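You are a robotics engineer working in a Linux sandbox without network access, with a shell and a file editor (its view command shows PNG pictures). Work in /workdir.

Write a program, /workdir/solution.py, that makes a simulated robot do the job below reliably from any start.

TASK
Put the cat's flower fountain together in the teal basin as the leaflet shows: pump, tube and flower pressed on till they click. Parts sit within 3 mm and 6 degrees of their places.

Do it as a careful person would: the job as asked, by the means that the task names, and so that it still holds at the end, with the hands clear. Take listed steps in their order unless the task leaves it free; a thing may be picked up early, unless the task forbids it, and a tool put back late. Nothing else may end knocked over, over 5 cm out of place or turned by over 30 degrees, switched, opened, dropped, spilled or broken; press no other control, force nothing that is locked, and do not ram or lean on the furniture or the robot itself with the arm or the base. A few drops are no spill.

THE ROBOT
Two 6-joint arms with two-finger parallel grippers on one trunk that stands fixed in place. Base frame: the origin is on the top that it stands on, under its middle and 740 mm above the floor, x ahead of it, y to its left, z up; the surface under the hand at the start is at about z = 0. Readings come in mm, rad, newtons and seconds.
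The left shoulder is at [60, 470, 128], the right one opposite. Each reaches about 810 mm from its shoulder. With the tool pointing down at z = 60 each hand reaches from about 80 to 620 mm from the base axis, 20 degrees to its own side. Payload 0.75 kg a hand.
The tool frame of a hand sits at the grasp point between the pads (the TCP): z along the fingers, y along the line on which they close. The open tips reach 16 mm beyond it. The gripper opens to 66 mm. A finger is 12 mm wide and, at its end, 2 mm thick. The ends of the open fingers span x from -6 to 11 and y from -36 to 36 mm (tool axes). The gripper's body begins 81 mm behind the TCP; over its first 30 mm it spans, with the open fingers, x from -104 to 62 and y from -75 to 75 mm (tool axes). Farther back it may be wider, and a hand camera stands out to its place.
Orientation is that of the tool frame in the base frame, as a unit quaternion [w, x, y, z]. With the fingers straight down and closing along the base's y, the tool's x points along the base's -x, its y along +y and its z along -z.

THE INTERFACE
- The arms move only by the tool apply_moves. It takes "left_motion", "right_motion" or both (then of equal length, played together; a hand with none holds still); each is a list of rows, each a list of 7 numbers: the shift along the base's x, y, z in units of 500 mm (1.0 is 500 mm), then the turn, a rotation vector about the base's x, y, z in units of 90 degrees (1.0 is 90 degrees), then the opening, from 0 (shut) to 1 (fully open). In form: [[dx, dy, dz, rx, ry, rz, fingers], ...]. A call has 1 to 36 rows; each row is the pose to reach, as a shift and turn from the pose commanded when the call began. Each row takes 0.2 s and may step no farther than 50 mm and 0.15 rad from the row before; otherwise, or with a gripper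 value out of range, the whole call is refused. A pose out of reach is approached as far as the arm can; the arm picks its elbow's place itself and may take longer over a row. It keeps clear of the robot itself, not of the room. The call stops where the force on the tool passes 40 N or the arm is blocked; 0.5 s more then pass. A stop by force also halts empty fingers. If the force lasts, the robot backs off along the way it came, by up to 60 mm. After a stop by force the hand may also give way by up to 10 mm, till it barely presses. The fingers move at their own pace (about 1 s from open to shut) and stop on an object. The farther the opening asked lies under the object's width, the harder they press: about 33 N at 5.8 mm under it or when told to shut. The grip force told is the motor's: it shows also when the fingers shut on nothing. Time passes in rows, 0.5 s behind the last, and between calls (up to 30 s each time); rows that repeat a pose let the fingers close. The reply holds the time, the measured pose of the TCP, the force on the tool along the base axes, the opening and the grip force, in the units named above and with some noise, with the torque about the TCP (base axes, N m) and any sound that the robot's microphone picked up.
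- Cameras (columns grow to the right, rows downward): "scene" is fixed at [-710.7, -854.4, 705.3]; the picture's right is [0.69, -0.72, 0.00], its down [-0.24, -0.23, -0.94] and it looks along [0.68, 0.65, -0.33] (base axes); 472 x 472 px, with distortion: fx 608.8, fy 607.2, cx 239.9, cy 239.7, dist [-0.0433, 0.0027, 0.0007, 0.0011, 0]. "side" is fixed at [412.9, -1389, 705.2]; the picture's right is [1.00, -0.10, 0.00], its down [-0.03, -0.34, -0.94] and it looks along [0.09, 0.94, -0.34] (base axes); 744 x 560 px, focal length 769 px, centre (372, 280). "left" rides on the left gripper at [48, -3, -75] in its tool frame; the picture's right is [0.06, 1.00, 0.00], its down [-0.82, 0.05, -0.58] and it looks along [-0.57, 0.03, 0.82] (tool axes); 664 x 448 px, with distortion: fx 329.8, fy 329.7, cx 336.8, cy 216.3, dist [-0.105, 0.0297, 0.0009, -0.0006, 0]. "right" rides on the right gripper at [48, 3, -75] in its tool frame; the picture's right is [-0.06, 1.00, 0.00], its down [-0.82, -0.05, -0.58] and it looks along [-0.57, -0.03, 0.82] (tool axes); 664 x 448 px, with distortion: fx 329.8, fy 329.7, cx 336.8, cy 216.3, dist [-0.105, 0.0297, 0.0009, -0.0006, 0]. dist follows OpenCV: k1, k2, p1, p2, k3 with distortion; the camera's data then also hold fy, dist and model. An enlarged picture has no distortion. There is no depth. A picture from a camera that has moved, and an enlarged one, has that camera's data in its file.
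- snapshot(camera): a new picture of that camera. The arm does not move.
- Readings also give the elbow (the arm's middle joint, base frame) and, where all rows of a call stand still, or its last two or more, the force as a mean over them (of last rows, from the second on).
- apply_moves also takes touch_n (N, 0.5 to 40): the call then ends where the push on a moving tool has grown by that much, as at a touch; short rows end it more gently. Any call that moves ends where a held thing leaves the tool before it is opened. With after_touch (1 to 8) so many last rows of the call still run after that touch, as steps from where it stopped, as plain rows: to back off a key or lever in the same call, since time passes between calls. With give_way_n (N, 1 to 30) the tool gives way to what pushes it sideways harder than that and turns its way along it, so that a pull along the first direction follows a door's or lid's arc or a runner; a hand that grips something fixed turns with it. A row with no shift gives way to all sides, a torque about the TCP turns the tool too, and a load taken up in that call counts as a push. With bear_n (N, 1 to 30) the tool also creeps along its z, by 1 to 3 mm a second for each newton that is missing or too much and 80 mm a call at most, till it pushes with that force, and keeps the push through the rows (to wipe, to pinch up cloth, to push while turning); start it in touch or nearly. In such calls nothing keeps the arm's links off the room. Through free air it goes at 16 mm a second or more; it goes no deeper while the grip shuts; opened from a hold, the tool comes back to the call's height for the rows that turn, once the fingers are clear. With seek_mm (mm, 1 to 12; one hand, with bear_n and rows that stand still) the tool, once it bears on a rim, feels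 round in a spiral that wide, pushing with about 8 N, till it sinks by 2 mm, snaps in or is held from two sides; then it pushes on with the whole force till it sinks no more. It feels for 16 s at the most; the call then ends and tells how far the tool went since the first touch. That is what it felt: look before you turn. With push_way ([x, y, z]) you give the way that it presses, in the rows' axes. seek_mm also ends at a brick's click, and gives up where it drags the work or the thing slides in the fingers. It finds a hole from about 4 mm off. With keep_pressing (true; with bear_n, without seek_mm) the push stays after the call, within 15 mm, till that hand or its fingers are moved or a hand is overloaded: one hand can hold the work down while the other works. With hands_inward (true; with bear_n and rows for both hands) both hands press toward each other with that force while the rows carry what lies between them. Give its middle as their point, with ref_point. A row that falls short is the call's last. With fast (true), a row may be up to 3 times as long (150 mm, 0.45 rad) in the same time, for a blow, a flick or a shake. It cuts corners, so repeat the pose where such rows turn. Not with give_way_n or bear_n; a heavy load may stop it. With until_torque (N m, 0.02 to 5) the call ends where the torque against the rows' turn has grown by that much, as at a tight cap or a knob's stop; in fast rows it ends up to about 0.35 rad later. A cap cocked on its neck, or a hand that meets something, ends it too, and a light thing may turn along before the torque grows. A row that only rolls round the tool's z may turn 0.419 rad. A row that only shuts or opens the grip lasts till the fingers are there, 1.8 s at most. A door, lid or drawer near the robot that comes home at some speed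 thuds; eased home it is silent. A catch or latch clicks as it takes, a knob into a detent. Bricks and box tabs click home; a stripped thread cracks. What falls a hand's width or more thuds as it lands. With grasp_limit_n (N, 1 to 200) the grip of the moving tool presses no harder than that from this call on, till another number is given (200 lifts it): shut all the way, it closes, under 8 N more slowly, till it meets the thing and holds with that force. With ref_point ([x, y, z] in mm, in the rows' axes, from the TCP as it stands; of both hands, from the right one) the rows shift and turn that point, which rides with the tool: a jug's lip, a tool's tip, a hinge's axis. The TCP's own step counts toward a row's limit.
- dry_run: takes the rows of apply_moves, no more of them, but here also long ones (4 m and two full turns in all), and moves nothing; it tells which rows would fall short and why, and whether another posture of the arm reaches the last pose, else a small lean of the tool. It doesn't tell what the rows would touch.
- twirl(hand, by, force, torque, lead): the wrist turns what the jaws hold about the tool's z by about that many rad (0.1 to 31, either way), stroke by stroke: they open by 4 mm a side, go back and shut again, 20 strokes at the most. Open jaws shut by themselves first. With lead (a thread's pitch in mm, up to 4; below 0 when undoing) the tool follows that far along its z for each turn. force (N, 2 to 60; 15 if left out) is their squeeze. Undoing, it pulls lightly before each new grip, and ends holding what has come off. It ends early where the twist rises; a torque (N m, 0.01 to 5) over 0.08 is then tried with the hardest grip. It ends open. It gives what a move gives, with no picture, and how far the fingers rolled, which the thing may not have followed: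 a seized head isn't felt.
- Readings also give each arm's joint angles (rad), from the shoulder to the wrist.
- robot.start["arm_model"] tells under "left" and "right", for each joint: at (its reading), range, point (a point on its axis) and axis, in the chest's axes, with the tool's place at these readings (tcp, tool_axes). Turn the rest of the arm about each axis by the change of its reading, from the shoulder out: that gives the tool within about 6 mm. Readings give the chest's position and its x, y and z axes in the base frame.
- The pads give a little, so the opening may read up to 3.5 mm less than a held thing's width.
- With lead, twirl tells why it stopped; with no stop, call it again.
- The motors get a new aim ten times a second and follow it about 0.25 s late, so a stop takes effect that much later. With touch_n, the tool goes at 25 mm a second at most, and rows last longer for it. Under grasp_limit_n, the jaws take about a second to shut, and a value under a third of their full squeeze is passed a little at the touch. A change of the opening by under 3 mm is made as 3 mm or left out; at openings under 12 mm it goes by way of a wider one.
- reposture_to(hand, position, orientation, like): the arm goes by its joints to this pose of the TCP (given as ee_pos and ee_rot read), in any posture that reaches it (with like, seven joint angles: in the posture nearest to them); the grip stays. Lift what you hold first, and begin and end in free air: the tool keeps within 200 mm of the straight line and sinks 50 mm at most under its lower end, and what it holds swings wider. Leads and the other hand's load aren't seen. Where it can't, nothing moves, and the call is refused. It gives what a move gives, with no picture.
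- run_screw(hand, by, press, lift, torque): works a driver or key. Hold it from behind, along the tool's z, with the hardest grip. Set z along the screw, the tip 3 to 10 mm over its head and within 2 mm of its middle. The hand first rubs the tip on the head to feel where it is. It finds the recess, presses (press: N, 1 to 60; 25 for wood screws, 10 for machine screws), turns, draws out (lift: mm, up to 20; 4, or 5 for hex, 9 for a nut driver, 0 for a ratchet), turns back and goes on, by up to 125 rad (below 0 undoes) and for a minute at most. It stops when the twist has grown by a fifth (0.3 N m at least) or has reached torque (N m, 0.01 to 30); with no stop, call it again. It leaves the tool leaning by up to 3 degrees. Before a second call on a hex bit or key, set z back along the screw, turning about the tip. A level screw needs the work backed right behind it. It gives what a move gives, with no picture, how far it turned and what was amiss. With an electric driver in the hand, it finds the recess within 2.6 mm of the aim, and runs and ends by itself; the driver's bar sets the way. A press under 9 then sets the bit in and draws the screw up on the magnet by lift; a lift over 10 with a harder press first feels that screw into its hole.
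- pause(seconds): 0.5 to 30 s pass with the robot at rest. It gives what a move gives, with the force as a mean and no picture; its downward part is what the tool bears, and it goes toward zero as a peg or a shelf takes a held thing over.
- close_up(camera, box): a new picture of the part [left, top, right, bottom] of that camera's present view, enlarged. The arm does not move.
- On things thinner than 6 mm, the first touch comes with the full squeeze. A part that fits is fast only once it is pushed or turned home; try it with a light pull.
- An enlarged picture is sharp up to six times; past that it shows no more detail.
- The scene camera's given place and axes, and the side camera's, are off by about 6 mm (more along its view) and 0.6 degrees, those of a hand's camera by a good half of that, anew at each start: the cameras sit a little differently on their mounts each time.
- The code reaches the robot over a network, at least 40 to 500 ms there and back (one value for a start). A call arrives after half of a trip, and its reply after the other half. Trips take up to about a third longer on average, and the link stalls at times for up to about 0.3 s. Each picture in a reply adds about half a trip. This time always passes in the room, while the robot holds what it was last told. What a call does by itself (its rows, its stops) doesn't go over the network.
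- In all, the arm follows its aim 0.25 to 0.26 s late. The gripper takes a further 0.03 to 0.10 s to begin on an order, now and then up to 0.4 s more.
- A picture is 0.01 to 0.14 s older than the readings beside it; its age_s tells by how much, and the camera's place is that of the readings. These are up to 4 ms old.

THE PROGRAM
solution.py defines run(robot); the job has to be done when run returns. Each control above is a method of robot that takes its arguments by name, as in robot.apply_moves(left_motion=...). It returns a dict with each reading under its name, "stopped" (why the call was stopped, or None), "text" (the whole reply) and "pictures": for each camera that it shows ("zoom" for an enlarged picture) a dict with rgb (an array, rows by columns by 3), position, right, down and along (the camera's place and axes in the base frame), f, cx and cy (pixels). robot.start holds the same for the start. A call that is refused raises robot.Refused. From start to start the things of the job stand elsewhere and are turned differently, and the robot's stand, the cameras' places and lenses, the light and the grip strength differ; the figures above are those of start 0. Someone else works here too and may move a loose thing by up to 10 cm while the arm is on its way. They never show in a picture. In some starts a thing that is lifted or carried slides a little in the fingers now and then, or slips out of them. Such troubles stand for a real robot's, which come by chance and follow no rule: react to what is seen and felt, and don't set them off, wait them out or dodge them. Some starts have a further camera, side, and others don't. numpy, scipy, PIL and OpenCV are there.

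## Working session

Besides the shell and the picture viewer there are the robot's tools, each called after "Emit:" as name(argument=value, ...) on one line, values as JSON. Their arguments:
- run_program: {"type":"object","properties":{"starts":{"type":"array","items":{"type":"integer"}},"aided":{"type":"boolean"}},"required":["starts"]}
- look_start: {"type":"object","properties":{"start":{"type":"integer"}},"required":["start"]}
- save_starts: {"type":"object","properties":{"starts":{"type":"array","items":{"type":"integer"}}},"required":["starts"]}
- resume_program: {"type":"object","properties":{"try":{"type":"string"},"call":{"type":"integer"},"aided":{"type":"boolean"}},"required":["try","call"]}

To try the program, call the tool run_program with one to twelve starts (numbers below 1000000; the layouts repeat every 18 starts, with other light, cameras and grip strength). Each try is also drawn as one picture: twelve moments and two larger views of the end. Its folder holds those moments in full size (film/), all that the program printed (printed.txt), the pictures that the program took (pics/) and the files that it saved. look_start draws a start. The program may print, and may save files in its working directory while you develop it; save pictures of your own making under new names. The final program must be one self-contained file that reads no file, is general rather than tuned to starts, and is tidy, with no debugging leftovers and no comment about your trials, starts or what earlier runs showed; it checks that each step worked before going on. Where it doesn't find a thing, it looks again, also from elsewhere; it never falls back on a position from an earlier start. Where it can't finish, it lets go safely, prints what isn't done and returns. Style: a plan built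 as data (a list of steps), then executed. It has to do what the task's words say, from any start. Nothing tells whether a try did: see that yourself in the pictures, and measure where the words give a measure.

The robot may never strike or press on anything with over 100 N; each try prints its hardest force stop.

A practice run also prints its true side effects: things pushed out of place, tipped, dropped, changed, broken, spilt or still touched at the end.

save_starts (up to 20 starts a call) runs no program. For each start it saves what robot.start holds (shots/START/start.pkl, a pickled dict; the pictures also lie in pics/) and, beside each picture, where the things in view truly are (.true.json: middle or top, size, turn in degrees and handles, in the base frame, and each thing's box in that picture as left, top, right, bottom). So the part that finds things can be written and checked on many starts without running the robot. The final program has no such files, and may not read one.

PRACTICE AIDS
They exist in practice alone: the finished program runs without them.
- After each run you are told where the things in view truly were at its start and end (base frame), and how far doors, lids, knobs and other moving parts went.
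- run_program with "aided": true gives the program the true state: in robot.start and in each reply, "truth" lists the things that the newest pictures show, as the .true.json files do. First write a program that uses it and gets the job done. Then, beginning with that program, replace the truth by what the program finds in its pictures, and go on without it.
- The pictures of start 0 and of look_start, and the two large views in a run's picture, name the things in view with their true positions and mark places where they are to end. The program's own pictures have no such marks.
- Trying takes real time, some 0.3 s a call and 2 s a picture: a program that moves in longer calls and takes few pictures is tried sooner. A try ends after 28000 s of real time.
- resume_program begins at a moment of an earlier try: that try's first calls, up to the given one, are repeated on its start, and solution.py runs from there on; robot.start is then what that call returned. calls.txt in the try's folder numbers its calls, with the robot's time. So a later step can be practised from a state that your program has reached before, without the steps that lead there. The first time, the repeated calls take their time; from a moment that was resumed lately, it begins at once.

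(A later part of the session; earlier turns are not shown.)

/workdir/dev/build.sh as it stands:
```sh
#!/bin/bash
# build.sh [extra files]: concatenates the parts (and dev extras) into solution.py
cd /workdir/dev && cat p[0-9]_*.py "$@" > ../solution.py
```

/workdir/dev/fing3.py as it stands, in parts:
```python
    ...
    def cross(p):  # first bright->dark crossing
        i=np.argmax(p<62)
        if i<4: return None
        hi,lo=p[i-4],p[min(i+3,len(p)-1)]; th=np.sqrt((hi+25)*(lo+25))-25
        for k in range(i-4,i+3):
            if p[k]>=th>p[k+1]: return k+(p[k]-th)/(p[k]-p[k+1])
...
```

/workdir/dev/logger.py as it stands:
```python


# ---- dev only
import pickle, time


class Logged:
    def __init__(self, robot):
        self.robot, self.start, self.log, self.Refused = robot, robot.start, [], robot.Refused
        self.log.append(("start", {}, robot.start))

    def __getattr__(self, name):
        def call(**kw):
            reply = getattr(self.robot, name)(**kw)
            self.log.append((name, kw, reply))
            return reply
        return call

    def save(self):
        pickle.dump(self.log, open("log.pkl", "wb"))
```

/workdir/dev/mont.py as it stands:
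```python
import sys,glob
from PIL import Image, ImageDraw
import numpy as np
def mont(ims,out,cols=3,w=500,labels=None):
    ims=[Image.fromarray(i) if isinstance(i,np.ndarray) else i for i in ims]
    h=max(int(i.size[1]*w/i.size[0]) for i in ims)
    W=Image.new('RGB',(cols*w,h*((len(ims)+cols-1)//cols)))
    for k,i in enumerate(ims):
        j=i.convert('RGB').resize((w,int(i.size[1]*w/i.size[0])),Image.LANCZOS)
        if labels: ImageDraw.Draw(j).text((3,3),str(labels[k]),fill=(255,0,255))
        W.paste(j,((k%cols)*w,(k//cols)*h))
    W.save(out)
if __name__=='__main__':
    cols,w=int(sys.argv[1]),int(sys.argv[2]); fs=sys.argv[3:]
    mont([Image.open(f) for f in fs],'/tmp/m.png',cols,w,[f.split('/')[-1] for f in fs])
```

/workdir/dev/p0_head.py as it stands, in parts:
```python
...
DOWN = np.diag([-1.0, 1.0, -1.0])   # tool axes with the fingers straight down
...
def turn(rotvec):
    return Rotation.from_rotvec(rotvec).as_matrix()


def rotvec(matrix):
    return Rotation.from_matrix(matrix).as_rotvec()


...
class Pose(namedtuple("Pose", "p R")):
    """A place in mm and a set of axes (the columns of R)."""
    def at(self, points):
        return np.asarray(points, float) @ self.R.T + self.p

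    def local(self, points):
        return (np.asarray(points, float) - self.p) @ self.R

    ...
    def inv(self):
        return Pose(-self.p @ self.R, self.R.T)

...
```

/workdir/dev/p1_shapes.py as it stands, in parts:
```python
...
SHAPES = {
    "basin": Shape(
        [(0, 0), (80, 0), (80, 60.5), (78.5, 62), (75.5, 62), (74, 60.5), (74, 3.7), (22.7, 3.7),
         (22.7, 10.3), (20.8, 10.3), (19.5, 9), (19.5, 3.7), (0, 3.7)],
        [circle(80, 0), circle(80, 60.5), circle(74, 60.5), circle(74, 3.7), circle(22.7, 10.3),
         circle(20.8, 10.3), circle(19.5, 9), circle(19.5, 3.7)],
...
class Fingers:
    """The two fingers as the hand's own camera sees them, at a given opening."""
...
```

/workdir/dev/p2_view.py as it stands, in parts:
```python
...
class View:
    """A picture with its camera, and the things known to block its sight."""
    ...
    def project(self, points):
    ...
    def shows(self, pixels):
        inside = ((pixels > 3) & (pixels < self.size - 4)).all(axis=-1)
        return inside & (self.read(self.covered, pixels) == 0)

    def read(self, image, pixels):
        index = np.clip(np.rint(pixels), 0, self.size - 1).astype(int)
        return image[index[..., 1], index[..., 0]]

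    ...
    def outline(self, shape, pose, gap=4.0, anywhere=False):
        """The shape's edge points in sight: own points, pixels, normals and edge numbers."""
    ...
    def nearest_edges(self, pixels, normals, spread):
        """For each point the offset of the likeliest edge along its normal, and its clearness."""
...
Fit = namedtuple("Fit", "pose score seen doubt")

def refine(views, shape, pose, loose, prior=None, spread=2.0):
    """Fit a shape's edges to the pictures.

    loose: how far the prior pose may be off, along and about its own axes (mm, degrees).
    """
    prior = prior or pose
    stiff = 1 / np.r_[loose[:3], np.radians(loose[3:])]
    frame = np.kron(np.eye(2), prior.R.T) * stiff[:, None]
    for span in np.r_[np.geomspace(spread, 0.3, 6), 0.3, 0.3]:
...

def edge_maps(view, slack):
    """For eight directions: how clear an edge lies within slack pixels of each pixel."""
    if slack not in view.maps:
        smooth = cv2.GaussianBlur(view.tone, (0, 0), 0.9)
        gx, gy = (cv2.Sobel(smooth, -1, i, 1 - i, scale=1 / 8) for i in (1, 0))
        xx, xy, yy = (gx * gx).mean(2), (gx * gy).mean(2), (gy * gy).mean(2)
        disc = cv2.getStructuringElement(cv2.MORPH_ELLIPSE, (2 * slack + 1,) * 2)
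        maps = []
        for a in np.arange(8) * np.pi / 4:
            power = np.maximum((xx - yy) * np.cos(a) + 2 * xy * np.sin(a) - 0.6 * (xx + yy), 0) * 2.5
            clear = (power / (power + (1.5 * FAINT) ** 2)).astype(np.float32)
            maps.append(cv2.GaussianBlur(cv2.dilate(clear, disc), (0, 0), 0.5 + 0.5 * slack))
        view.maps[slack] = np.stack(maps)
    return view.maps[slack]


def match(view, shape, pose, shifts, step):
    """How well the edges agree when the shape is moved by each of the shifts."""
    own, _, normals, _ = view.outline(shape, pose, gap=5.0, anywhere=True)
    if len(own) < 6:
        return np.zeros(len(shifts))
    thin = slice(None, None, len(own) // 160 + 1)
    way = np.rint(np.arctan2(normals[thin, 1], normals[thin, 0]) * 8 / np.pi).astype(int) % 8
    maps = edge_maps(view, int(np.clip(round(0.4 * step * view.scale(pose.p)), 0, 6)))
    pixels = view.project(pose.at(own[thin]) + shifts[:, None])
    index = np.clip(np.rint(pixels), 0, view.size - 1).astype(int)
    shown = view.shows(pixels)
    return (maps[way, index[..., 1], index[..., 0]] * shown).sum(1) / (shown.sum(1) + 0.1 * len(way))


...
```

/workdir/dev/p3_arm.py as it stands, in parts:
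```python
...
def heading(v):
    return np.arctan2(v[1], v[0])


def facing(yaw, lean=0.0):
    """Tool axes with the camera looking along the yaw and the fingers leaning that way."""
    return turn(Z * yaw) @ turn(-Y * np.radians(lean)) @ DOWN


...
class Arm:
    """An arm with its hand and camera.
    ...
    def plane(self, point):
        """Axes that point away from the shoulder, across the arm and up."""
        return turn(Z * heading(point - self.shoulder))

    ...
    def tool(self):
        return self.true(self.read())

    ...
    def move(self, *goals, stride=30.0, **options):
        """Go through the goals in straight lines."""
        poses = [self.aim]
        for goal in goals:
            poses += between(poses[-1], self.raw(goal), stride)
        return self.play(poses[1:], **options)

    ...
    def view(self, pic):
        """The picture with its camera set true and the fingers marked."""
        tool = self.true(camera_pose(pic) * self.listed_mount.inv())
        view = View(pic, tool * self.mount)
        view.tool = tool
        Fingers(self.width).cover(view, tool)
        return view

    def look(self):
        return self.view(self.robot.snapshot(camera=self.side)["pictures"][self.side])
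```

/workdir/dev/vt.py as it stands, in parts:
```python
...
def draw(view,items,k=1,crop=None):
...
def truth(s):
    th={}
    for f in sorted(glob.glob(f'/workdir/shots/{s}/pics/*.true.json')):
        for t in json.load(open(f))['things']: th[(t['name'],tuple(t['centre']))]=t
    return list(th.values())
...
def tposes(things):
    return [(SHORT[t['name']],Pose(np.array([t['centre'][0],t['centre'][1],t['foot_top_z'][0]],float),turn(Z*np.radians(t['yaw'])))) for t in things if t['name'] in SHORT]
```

View /tmp/m.png

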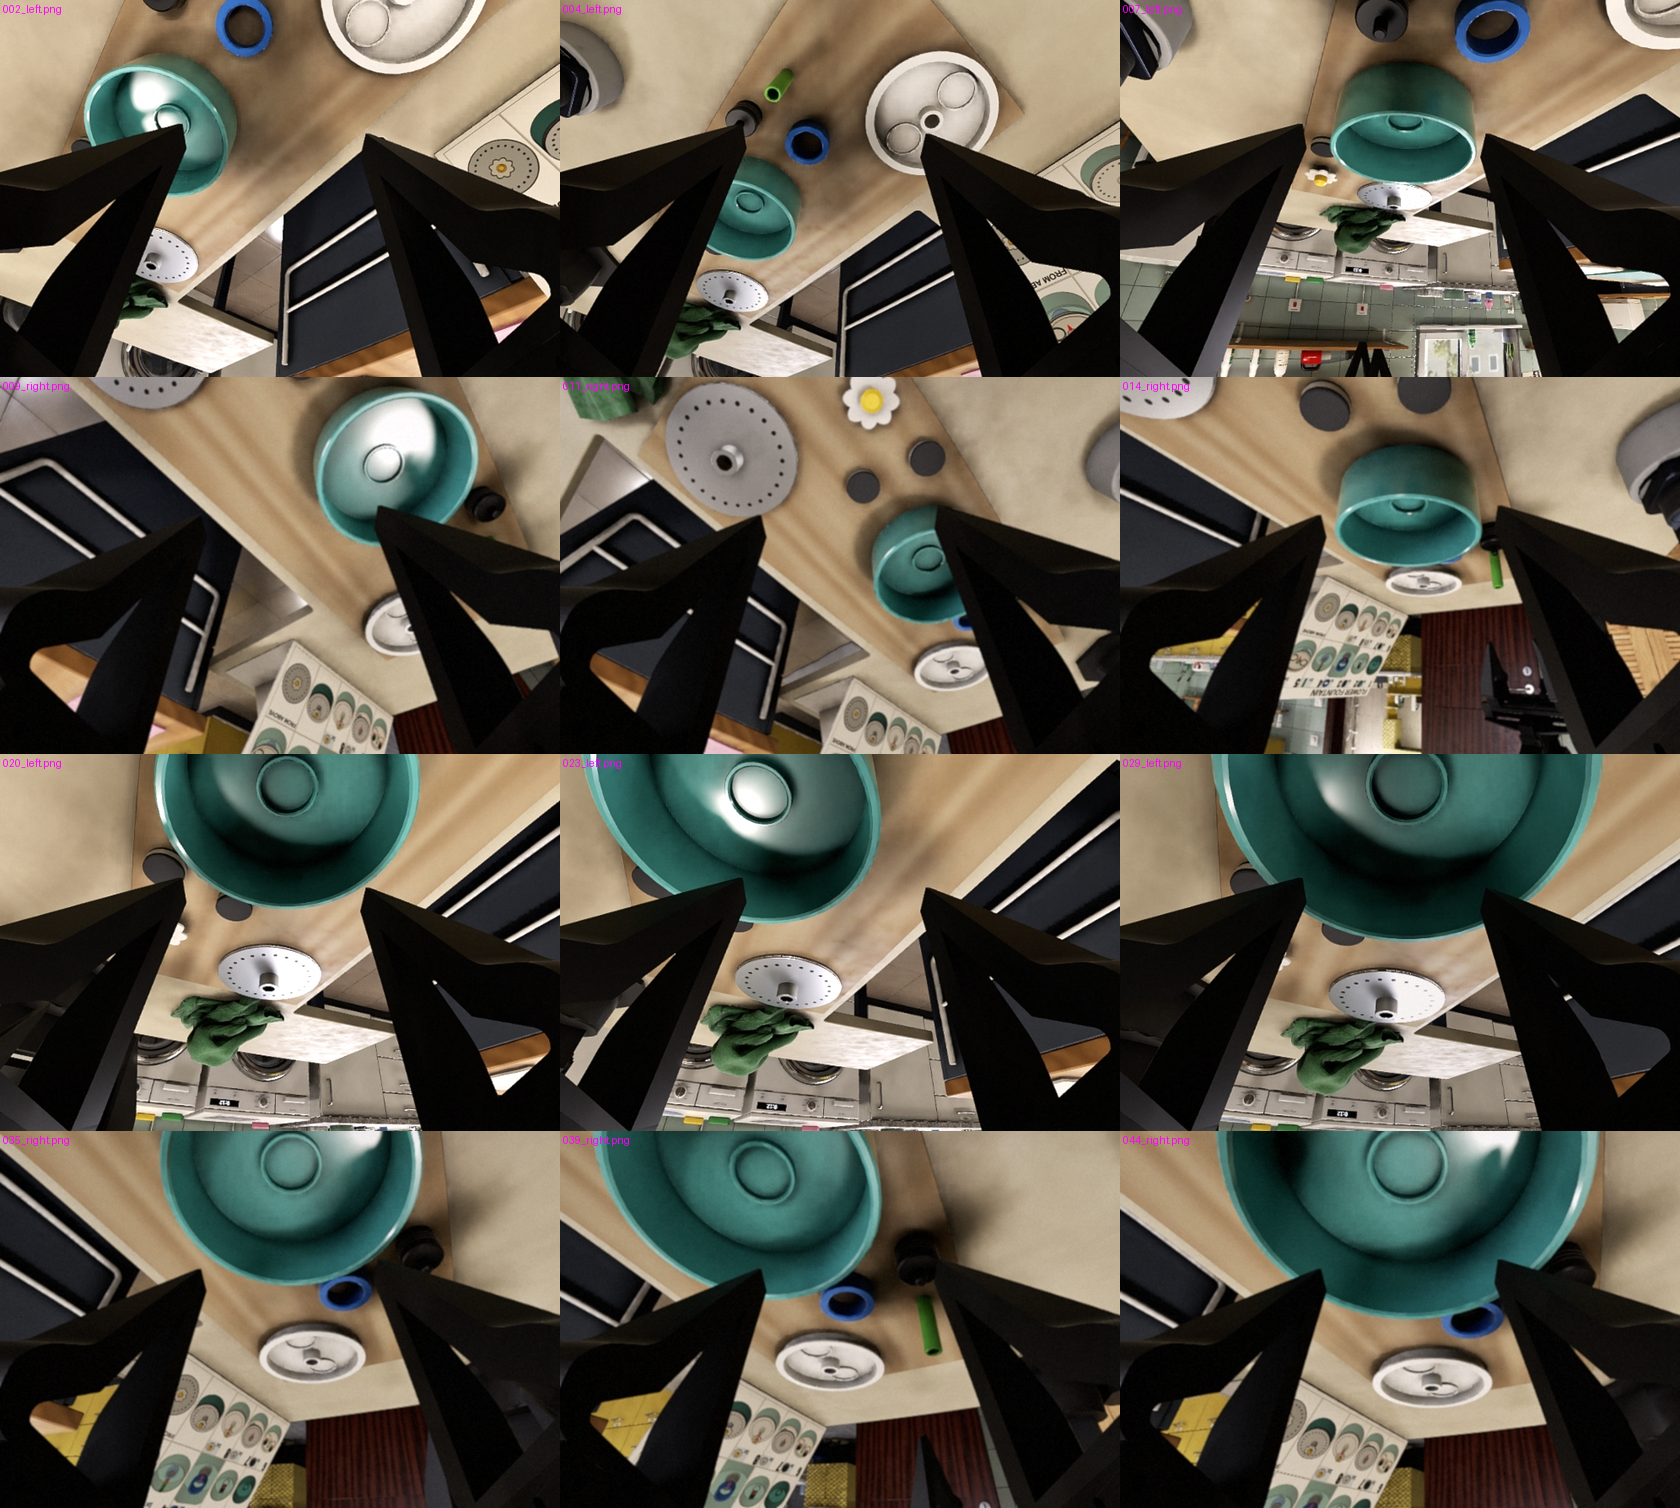

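```bash
cd /workdir/dev && python3 - <<'E'
s=open('p2_view.py').read()
i=s.index("def match(view")
s=s[:i]+'''def template(view, shape, pose):
    """Up to 150 edge points (own axes) with their directions in the picture, in eighths."""
    own, _, normals, _ = view.outline(shape, pose, gap=4.0, anywhere=True)
    pick = np.unique(np.linspace(0, len(own) - 1, min(len(own), 150)).astype(int))
    return own[pick], np.rint(np.arctan2(normals[pick, 1], normals[pick, 0]) * 8 / np.pi).astype(int) % 8


def match(view, points, ways, slack):
    """For each row of points, how well the picture's edges agree with them."""
    pixels = view.project(points)
    index = np.clip(np.rint(pixels), 0, view.size - 1).astype(int)
    shown = view.shows(pixels)
    agree = edge_maps(view, slack)[ways, index[..., 1], index[..., 0]]
    return (agree * shown).sum(-1) / (shown.sum(-1) + 0.15 * len(ways) + 1)


def locate(view, shape, guess, loose):
    """Search ever more finely about the guess, then fit from the best few poses found."""
    own, ways = template(view, shape, guess)
    if view.shows(view.project(guess.at(own))).sum() < 6:
        return Fit(guess, 0.0, 0.0, np.inf)
    spread = np.r_[loose[:3], np.radians(loose[3:])]

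    def points(trials):
        spins = turn(trials[:, 3:] * spread[3:])
        return guess.at(own @ spins.transpose(0, 2, 1) + trials[:, None, :3] * spread[:3])

    drift = (view.project(points(0.01 * np.eye(6))) - view.project(guess.at(own))).reshape(6, -1) / 0.01
    sway, modes = np.linalg.eigh(drift @ drift.T / len(own))
    coarse = 2.0
    while np.prod(np.sqrt(1 + 4 * sway / coarse ** 2)) > 1000:
        coarse *= 1.15
    dice = np.random.default_rng(0)
    best = np.zeros((1, 6))
    for grain in [None, *np.geomspace(coarse, 1.2, 4)]:
        steps = dice.normal(size=(1000 if grain else 2500, 6))
        if grain:
            steps = 0.7 * (steps / np.sqrt(1 + sway / grain ** 2)) @ modes.T
        trials = np.vstack([best, best[np.arange(len(steps)) % len(best)] + steps])
        slack = int(np.clip(round(0.6 * (grain or coarse)), 1, 8))
        score = match(view, points(trials), ways, slack) - 0.004 * (trials ** 2).sum(1)
        best = []
        while len(best) < 12 and np.isfinite(score).any():
            best.append(trials[np.argmax(score)])
            score[((trials - best[-1]) @ modes) ** 2 @ sway < (grain or coarse) ** 2] = -np.inf
        best = np.array(best)
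    fits = [refine(view, shape, guess * Pose(trial[:3], turn(trial[3:])), loose, guess,
                   max(0.6, 2.5 / view.scale(guess.p))) for trial in best[:3] * spread]
    return max(fits, key=lambda fit: fit.score - 0.004 * np.sum((guess.local(fit.pose.p) / loose[:3]) ** 2))
'''
a=s.index("def refine(views"); b=s.index("def edge_maps")
s=s[:a]+'''def refine(view, shape, pose, loose, prior=None, spread=1.5):
    """Fit a shape's edges to the picture.

    loose: how far the prior pose may be off, along and about its own axes (mm, degrees).
    """
    prior = prior or pose
    frame = np.kron(np.eye(2), prior.R.T) / np.r_[loose[:3], np.radians(loose[3:])][:, None]
    scale = view.scale(pose.p)
    for span in np.r_[np.geomspace(spread, 0.3, 5), 0.3]:
        own, pixels, normals, _ = view.outline(shape, pose)
        if len(own) < 6:
            return Fit(pose, 0.0, 0.0, np.inf)
        width = max(span * scale, 0.9)
        offset, clear = view.nearest_edges(pixels, normals, width)
        arm = own @ pose.R.T
        grad = np.stack([((view.project(arm + pose.p + 0.01 * e) - pixels) * normals).sum(1) / 0.01
                         for e in np.eye(3)], axis=1)
        rows = np.c_[grad, np.cross(arm, grad)]
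        noise = max(0.35, 0.1 * scale) * np.sqrt(max(len(own), 30) / 30)
        back = np.r_[prior.p - pose.p, rotvec(prior.R @ pose.R.T)]
        step = np.zeros(6)
        for _ in range(4):
            weight = clear / (noise * (1 + ((offset - rows @ step) / (0.8 * width)) ** 2)) ** 2
            info = rows.T @ (rows * weight[:, None]) + frame.T @ frame
            step = np.linalg.solve(info, rows.T @ (weight * offset) + frame.T @ frame @ back)
        pose = Pose(pose.p + step[:3], turn(step[3:]) @ pose.R)
    agree = clear * np.exp(-0.5 * (offset / max(0.9, 0.35 * scale)) ** 2)
    return Fit(pose, agree.mean(), len(own) * max(4 / scale, 0.5), np.sqrt(np.diag(np.linalg.inv(info))))


'''+s[b:]
open('p2_view.py','w').write(s)
E
cat > data.py <<'E'
from vt import *
import time
class FakeRobot:
    def __init__(s,start): s.start=start
def load(run):
    log=pickle.load(open(glob.glob(f'/workdir/runs/{run}/log.pkl')[0],'rb'))
    return log
def views(run,calib=True):
    log=load(run); st=log[0][2]; rd=dict(st); arms={h:Arm(FakeRobot(st),h,rd) for h in('left','right')}
    for h,a in arms.items():
        f=locate(View(st['pictures'][h],a.listed_mount),Fingers(a.width),Pose(np.zeros(3),np.eye(3)),np.array([3,2.5,3.5,.2,.2,.2]))
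        a.mount=f.pose.inv()*a.listed_mount; a.mscore=f.score; a.moff=f.pose.p
    for n,kw,r in log[1:]:
        if n in('snapshot','close_up'):
            a=arms.get(kw['camera'])
            if a: yield a,a.view(list(r['pictures'].values())[0]),r
        else: rd.update(r)
E
cat > t1.py <<'E'
from data import *
for s in (1,2,3,4,5,6,7,9,12,16):
    T=dict(tposes(truth(s))); out=[]
    for k,(a,v,r) in enumerate(views(f'006_start{s}')):
        if k in(0,3): out.append('| %s mount %s %.2f'%(a.side[0],a.moff.round(1),a.mscore))
        if k in (1,4): continue
        t=time.time()
        g=T['basin']; d=np.linalg.norm(v.camera.p-g.p)
        f=locate(v,SHAPES['basin'],g,np.array([d/25+4,d/25+4,8,3,3,.01]))
        ax=a.plane(v.tool.p).T@f.pose.axis
        out.append('%.2f(%.1f,%.1f)'%(f.score,*np.degrees(ax[:2])))
    print(s,' '.join(out),'%.2fs'%(time.time()-t))
E
python3 t1.py
```

```text
1 | l mount [ 2.5  0.9 -2.4] 0.98 0.65(-0.7,-2.9) 0.64(-2.1,-2.7) | r mount [ 4.9 -2.  -3.8] 0.92 0.59(-0.5,-3.1) 0.61(-1.7,-0.2) 0.66(0.5,-2.0) 0.66(-0.4,-3.1) 0.58(-5.9,-3.3) 0.61(-2.6,-2.2) 0.55(-2.1,0.2) 0.60(-2.3,0.2) 0.28s
2 | l mount [-0.6 -2.8 -0.6] 0.97 0.67(-1.3,-0.8) 0.64(-2.5,0.1) | r mount [ 0.7 -1.2 -2.1] 0.97 0.71(-1.6,2.8) 0.75(-0.3,4.3) 0.62(-0.9,-0.2) 0.65(-0.8,-0.4) 0.58(-0.5,0.2) 0.68(-0.5,3.6) 0.62(-2.2,3.5) 0.63(-2.9,4.4) 0.30s
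3 | l mount [-0.7 -3.6  1.1] 0.98 0.72(0.9,-0.1) 0.68(0.1,-0.4) | r mount [-3.6  2.2  3.3] 0.95 0.66(2.2,-3.8) 0.65(1.2,-3.0) 0.65(1.5,-0.3) 0.65(1.6,-0.6) 0.56(-5.0,-0.5) 0.63(2.5,-3.6) 0.57(0.8,-1.0) 0.51(-1.5,0.3) 0.27s
4 | l mount [ 2.  -3.8 -2.2] 0.98 0.71(0.9,-0.6) 0.69(0.1,-0.5) | r mount [ 1.6  1.3 -2.2] 0.95 0.65(1.5,-1.4) 0.61(0.7,-0.9) 0.68(1.5,-0.3) 0.65(1.6,-0.6) 0.56(-0.7,-0.2) 0.62(-2.2,1.5) 0.56(0.9,-1.0) 0.50(-2.0,2.4) 0.27s
5 | l mount [3.1 0.5 3.9] 0.95 0.62(0.3,2.0) 0.56(-1.5,0.6) | r mount [-0.5 -2.7  3.7] 0.94 0.70(0.5,0.9) 0.66(-1.7,3.6) 0.58(0.9,1.2) 0.58(0.8,1.1) 0.59(0.6,1.0) 0.68(-2.6,4.7) 0.62(0.4,2.6) 0.67(0.7,2.3) 0.25s
6 | l mount [2.3 2.5 0.4] 0.97 0.65(0.8,-3.0) 0.62(-0.5,-5.0) | r mount [-0.1 -1.8 -4.2] 0.92 0.66(-2.7,-0.1) 0.66(-4.4,0.9) 0.61(1.5,-4.1) 0.60(0.6,-2.3) 0.61(1.5,-4.5) 0.65(-2.4,0.1) 0.64(-2.5,0.1) 0.61(-2.7,0.1) 0.28s
7 | l mount [ 3.5 -0.3  1.6] 0.98 0.72(2.0,1.5) 0.68(0.7,1.4) | r mount [0.1 0.  2.5] 0.97 0.63(0.2,2.6) 0.62(-0.6,5.5) 0.74(2.4,1.7) 0.63(-0.3,3.3) 0.56(-3.2,2.4) 0.63(-3.3,6.3) 0.57(-0.2,4.4) 0.56(0.0,3.8) 0.26s
9 | l mount [-2.3 -1.8  3.3] 0.98 0.66(1.2,1.2) 0.65(0.3,-0.2) | r mount [-0.1 -1.4  4.9] 0.95 0.66(1.3,-0.1) 0.62(-1.3,2.6) 0.66(2.2,0.8) 0.60(-0.1,1.1) 0.56(-6.4,-0.7) 0.62(-1.3,-0.3) 0.54(-1.1,2.0) 0.56(-2.0,-0.7) 0.26s
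12 | l mount [ 2.6  0.8 -2.3] 0.98 0.76(-1.8,2.3) 0.70(-2.5,4.2) | r mount [ 5.9 -2.4 -9.9] 0.97 0.69(-1.4,-1.3) 0.66(-3.0,-1.2) 0.65(-1.1,3.7) 0.66(-0.8,3.4) 0.63(-1.0,3.4) 0.68(-3.9,0.9) 0.60(-0.7,0.6) 0.65(-1.2,-1.6) 0.27s
16 | l mount [ 4.1 -0.8 -2.4] 0.98 0.67(-0.3,-0.3) 0.64(-1.0,-3.6) | r mount [-2.3  2.   5.7] 0.96 0.61(1.9,-0.4) 0.66(0.3,-0.6) 0.70(0.7,-2.7) 0.67(0.3,-0.2) 0.66(0.5,-2.6) 0.66(2.5,-0.8) 0.57(-0.6,-0.7) 0.58(-0.7,1.9) 0.26s
```

```bash
cd /workdir/dev && cat > t2.py <<'E'
from data import *
ims=[];lab=[]
for s,ks in ((3,(0,2,8,10)),(1,(6,8))):
    T=dict(tposes(truth(s)))
    for k,(a,v,r) in enumerate(views(f'006_start{s}')):
        if k not in ks: continue
        g=T['basin']; d=np.linalg.norm(v.camera.p-g.p)
        f=locate(v,SHAPES['basin'],g,np.array([d/25+4,d/25+4,8,3,3,.01]))
        ims.append(draw(v,[(SHAPES['basin'],f.pose)],3,10)); lab.append(f'{s} {k} {f.score:.2f}')
mont(ims,'/tmp/m.png',2,950,lab)
E
python3 t2.py
```

```text
(no output)
```

View /tmp/m.png

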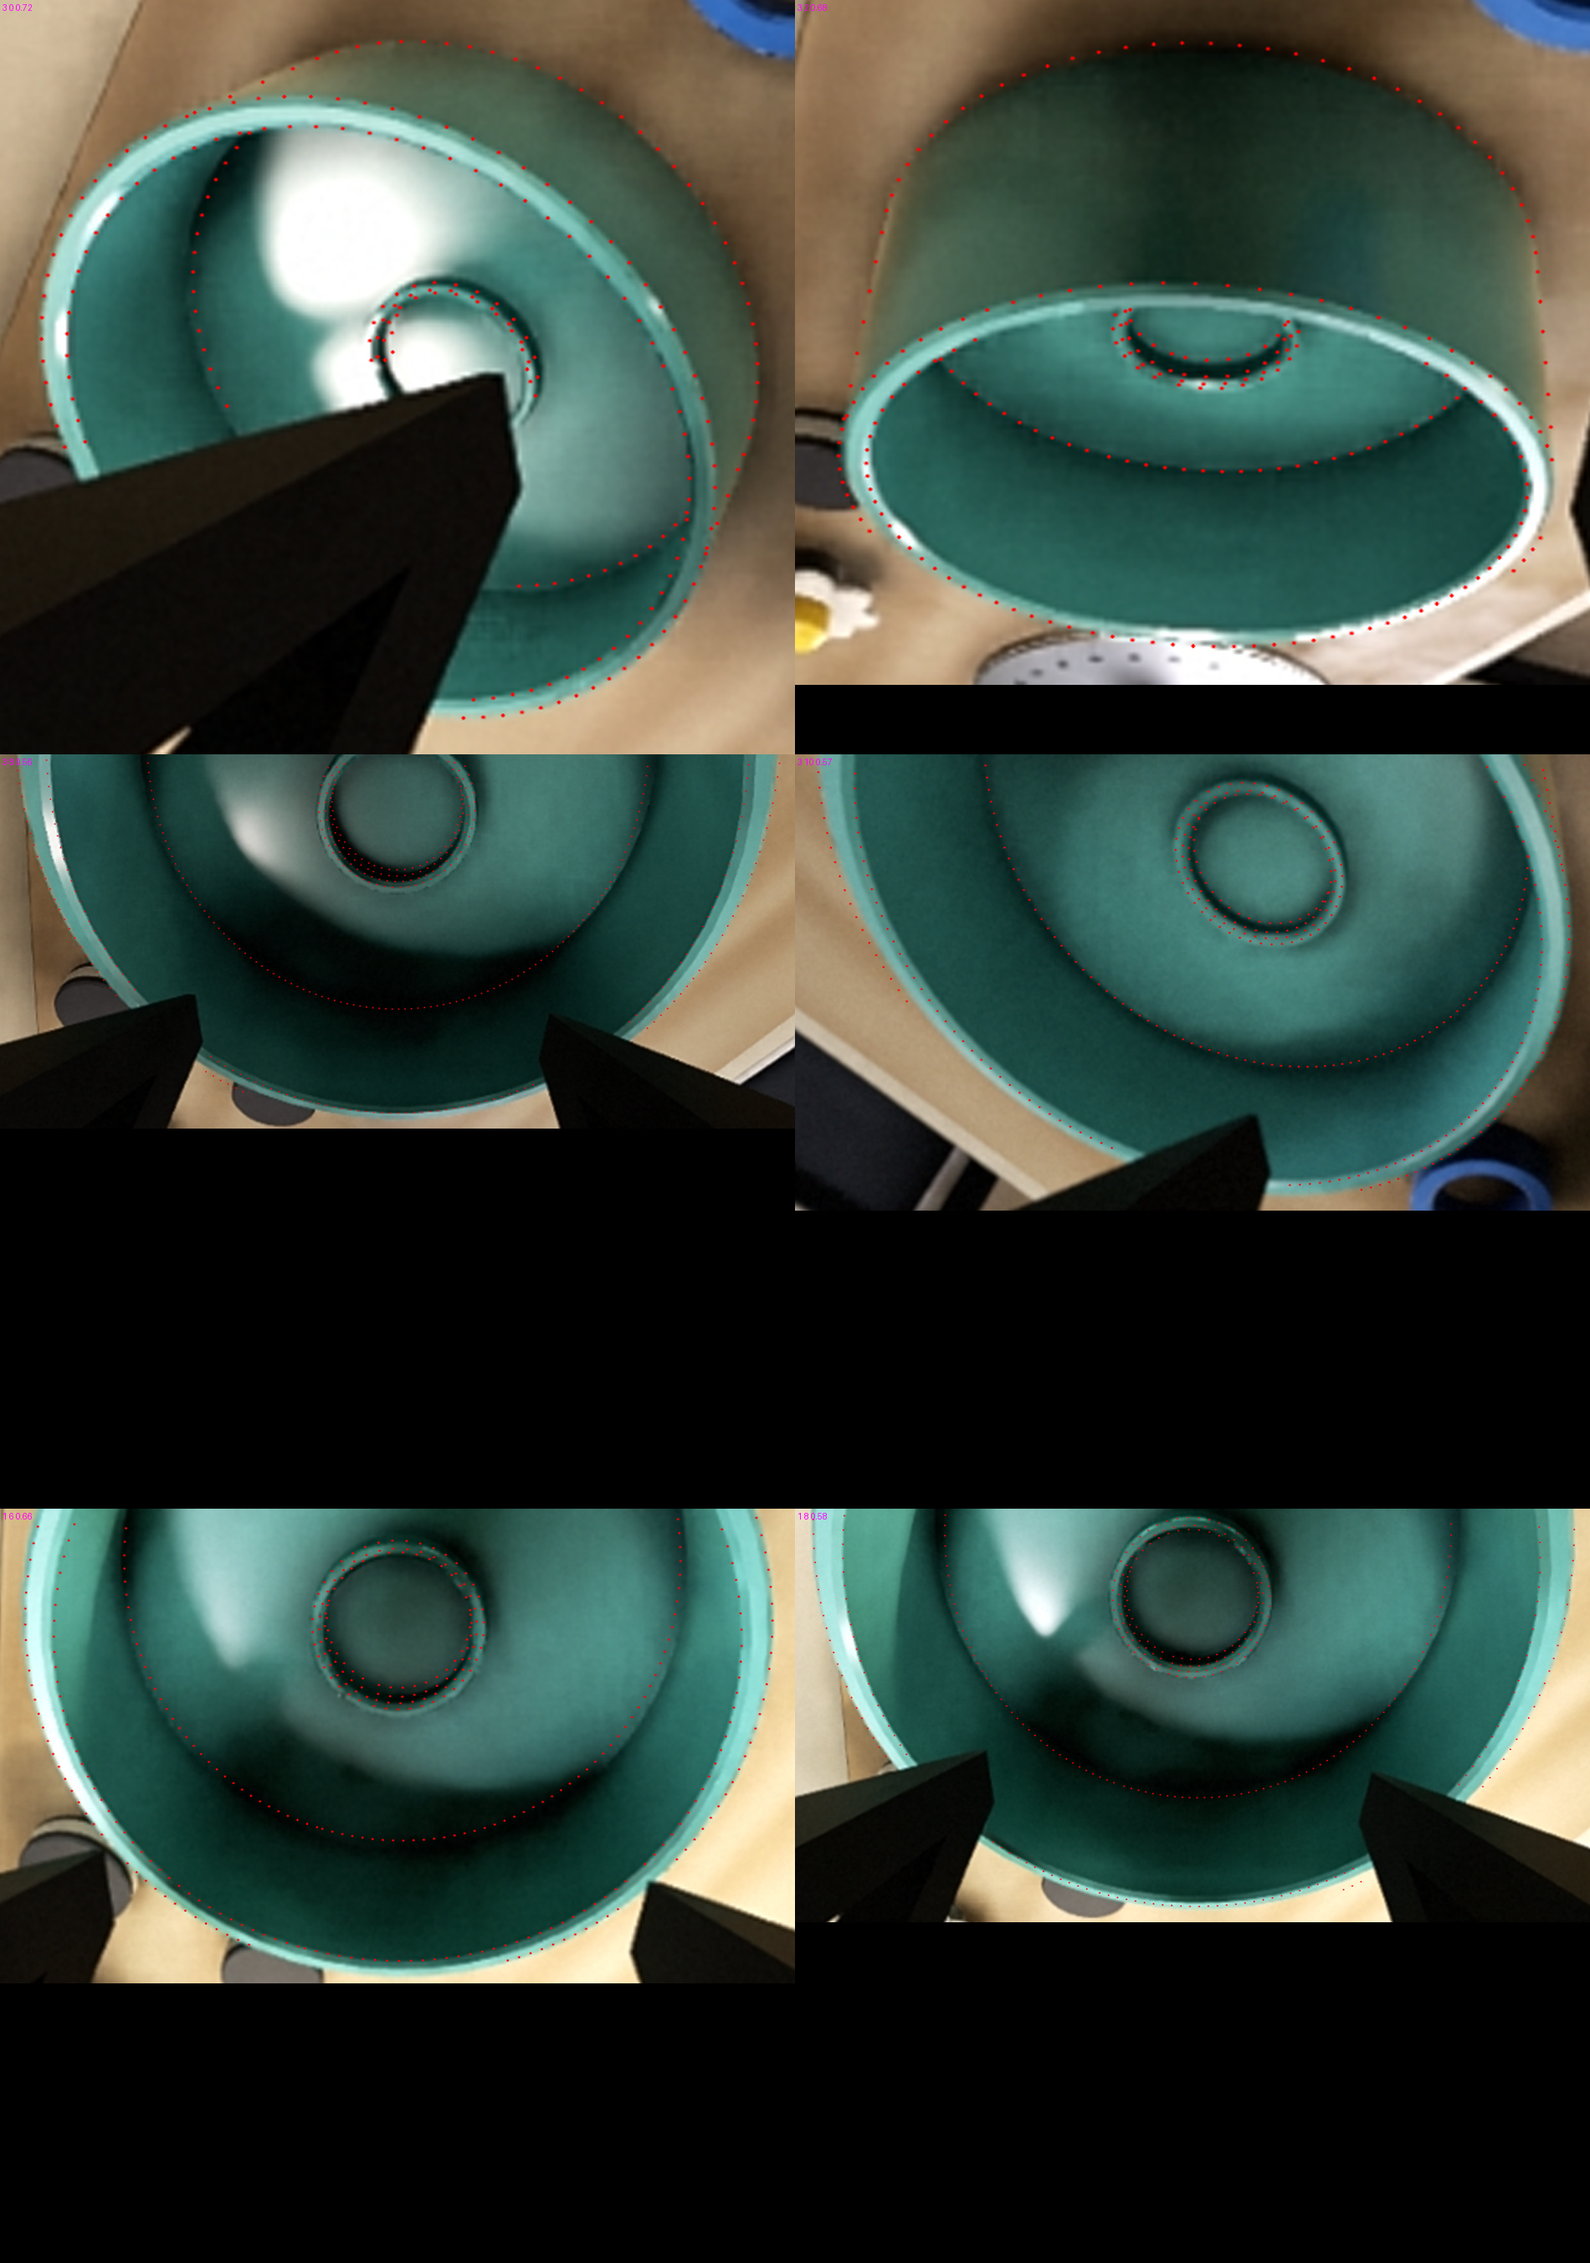

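```bash
cd /workdir/dev && cat > exp5.py <<'E'


def run(robot):
    robot = Logged(robot)
    readings = dict(robot.start)
    arms = [Arm(robot, s, readings) for s in ("left", "right")]
    basin = np.array([t["centre"] for t in robot.start["truth"] if t["name"] == "fountain basin"][0]) * [1, 1, 0]
    arms[1].move(Pose(np.array([280, -300, 230.]), DOWN))
    arm = arms[0]
    P = arm.plane(basin); yaw = heading(P[:, 0])
    for off, lean in (((-30, 0, 150), 0), ((-100, 0, 140), 10), ((-190, 0, 130), 30)):
        arm.move(Pose(basin + P @ off, facing(yaw, lean))); robot.pause(seconds=1); v = arm.look()
        for pt in ((0, 0, 16), (77, 0, 70), (-77, 0, 70), (0, 77, 70), (0, -77, 70), (0, 74, 12), (-57, -57, 8)):
            u, w = v.project(basin + P @ pt)
            a, b = 83, 56
            u, w = np.clip(u, a, 664 - a), np.clip(w, b, 448 - b)
            robot.close_up(camera="left", box=[int(u - a), int(w - b), int(u - a) + 2 * a, int(w - b) + 2 * b])
    robot.save()
E
./build.sh logger.py exp5.py
```

```text
(no output)
```

Emit:
run_program(starts=[4], aided=true)

```text
start 4: the program ran to its end; ended at 23 s after 31 calls; force stops 0; side effects: none; picture: runs/007_start4/film.png
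truly, at the start (base frame, mm): fountain basin middle [269.0, 17.0, 39.0], turned -96.0 degrees; foam collar middle [292.0, 161.0, 19.0], turned -96.0 degrees; filter dish middle [398.0, 277.0, 18.0], turned -96.0 degrees; charcoal pod middle [182.0, -96.0, 15.0], turned -96.0 degrees; charcoal pod middle [258.0, -124.0, 15.0], turned -96.0 degrees; drinking disc middle [339.0, -264.0, 21.0], turned -96.0 degrees; fountain pump middle [209.0, 147.0, 30.0], turned -96.0 degrees; riser tube middle [228.0, 218.0, 42.0], turned -96.0 degrees; flower spout middle [183.0, -187.0, 24.0], turned -96.0 degrees; flower fountain board middle [311.0, 13.0, 12.0], turned -96.0 degrees; flower fountain leaflet middle [651.0, 365.0, 133.0], turned -87.0 degrees
truly, at the end (base frame, mm): fountain basin middle [269.0, 17.0, 39.0], turned -96.0 degrees; foam collar middle [292.0, 161.0, 19.0], turned -96.0 degrees; filter dish middle [398.0, 277.0, 18.0], turned -96.0 degrees; charcoal pod middle [182.0, -96.0, 15.0], turned -96.0 degrees; charcoal pod middle [258.0, -124.0, 15.0], turned -96.0 degrees; drinking disc middle [339.0, -264.0, 21.0], turned -96.0 degrees; fountain pump middle [209.0, 147.0, 30.0], turned -96.0 degrees; riser tube middle [228.0, 218.0, 42.0], turned -96.0 degrees; flower spout middle [183.0, -187.0, 24.0], turned -96.0 degrees; flower fountain board middle [311.0, 13.0, 12.0], turned -96.0 degrees; green t-shirt middle [361.0, -502.0, 32.0], its own corners (two of the hem, then the upper outer ends) [[365.0, -581.0, 1.0], [357.0, -509.0, 1.0], [459.0, -453.0, 1.0], [284.0, -557.0, 1.0]], the middle of its top edge [383.0, -418.0, 5.0], 20% lying open
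```

```bash
cd /workdir && python3 dev/mont.py 4 480 $(ls runs/007_start4/pics/*_left.png runs/007_start4/pics/*_zoom.png | grep -v 000_ | sort)
```

```text
(no output)
```

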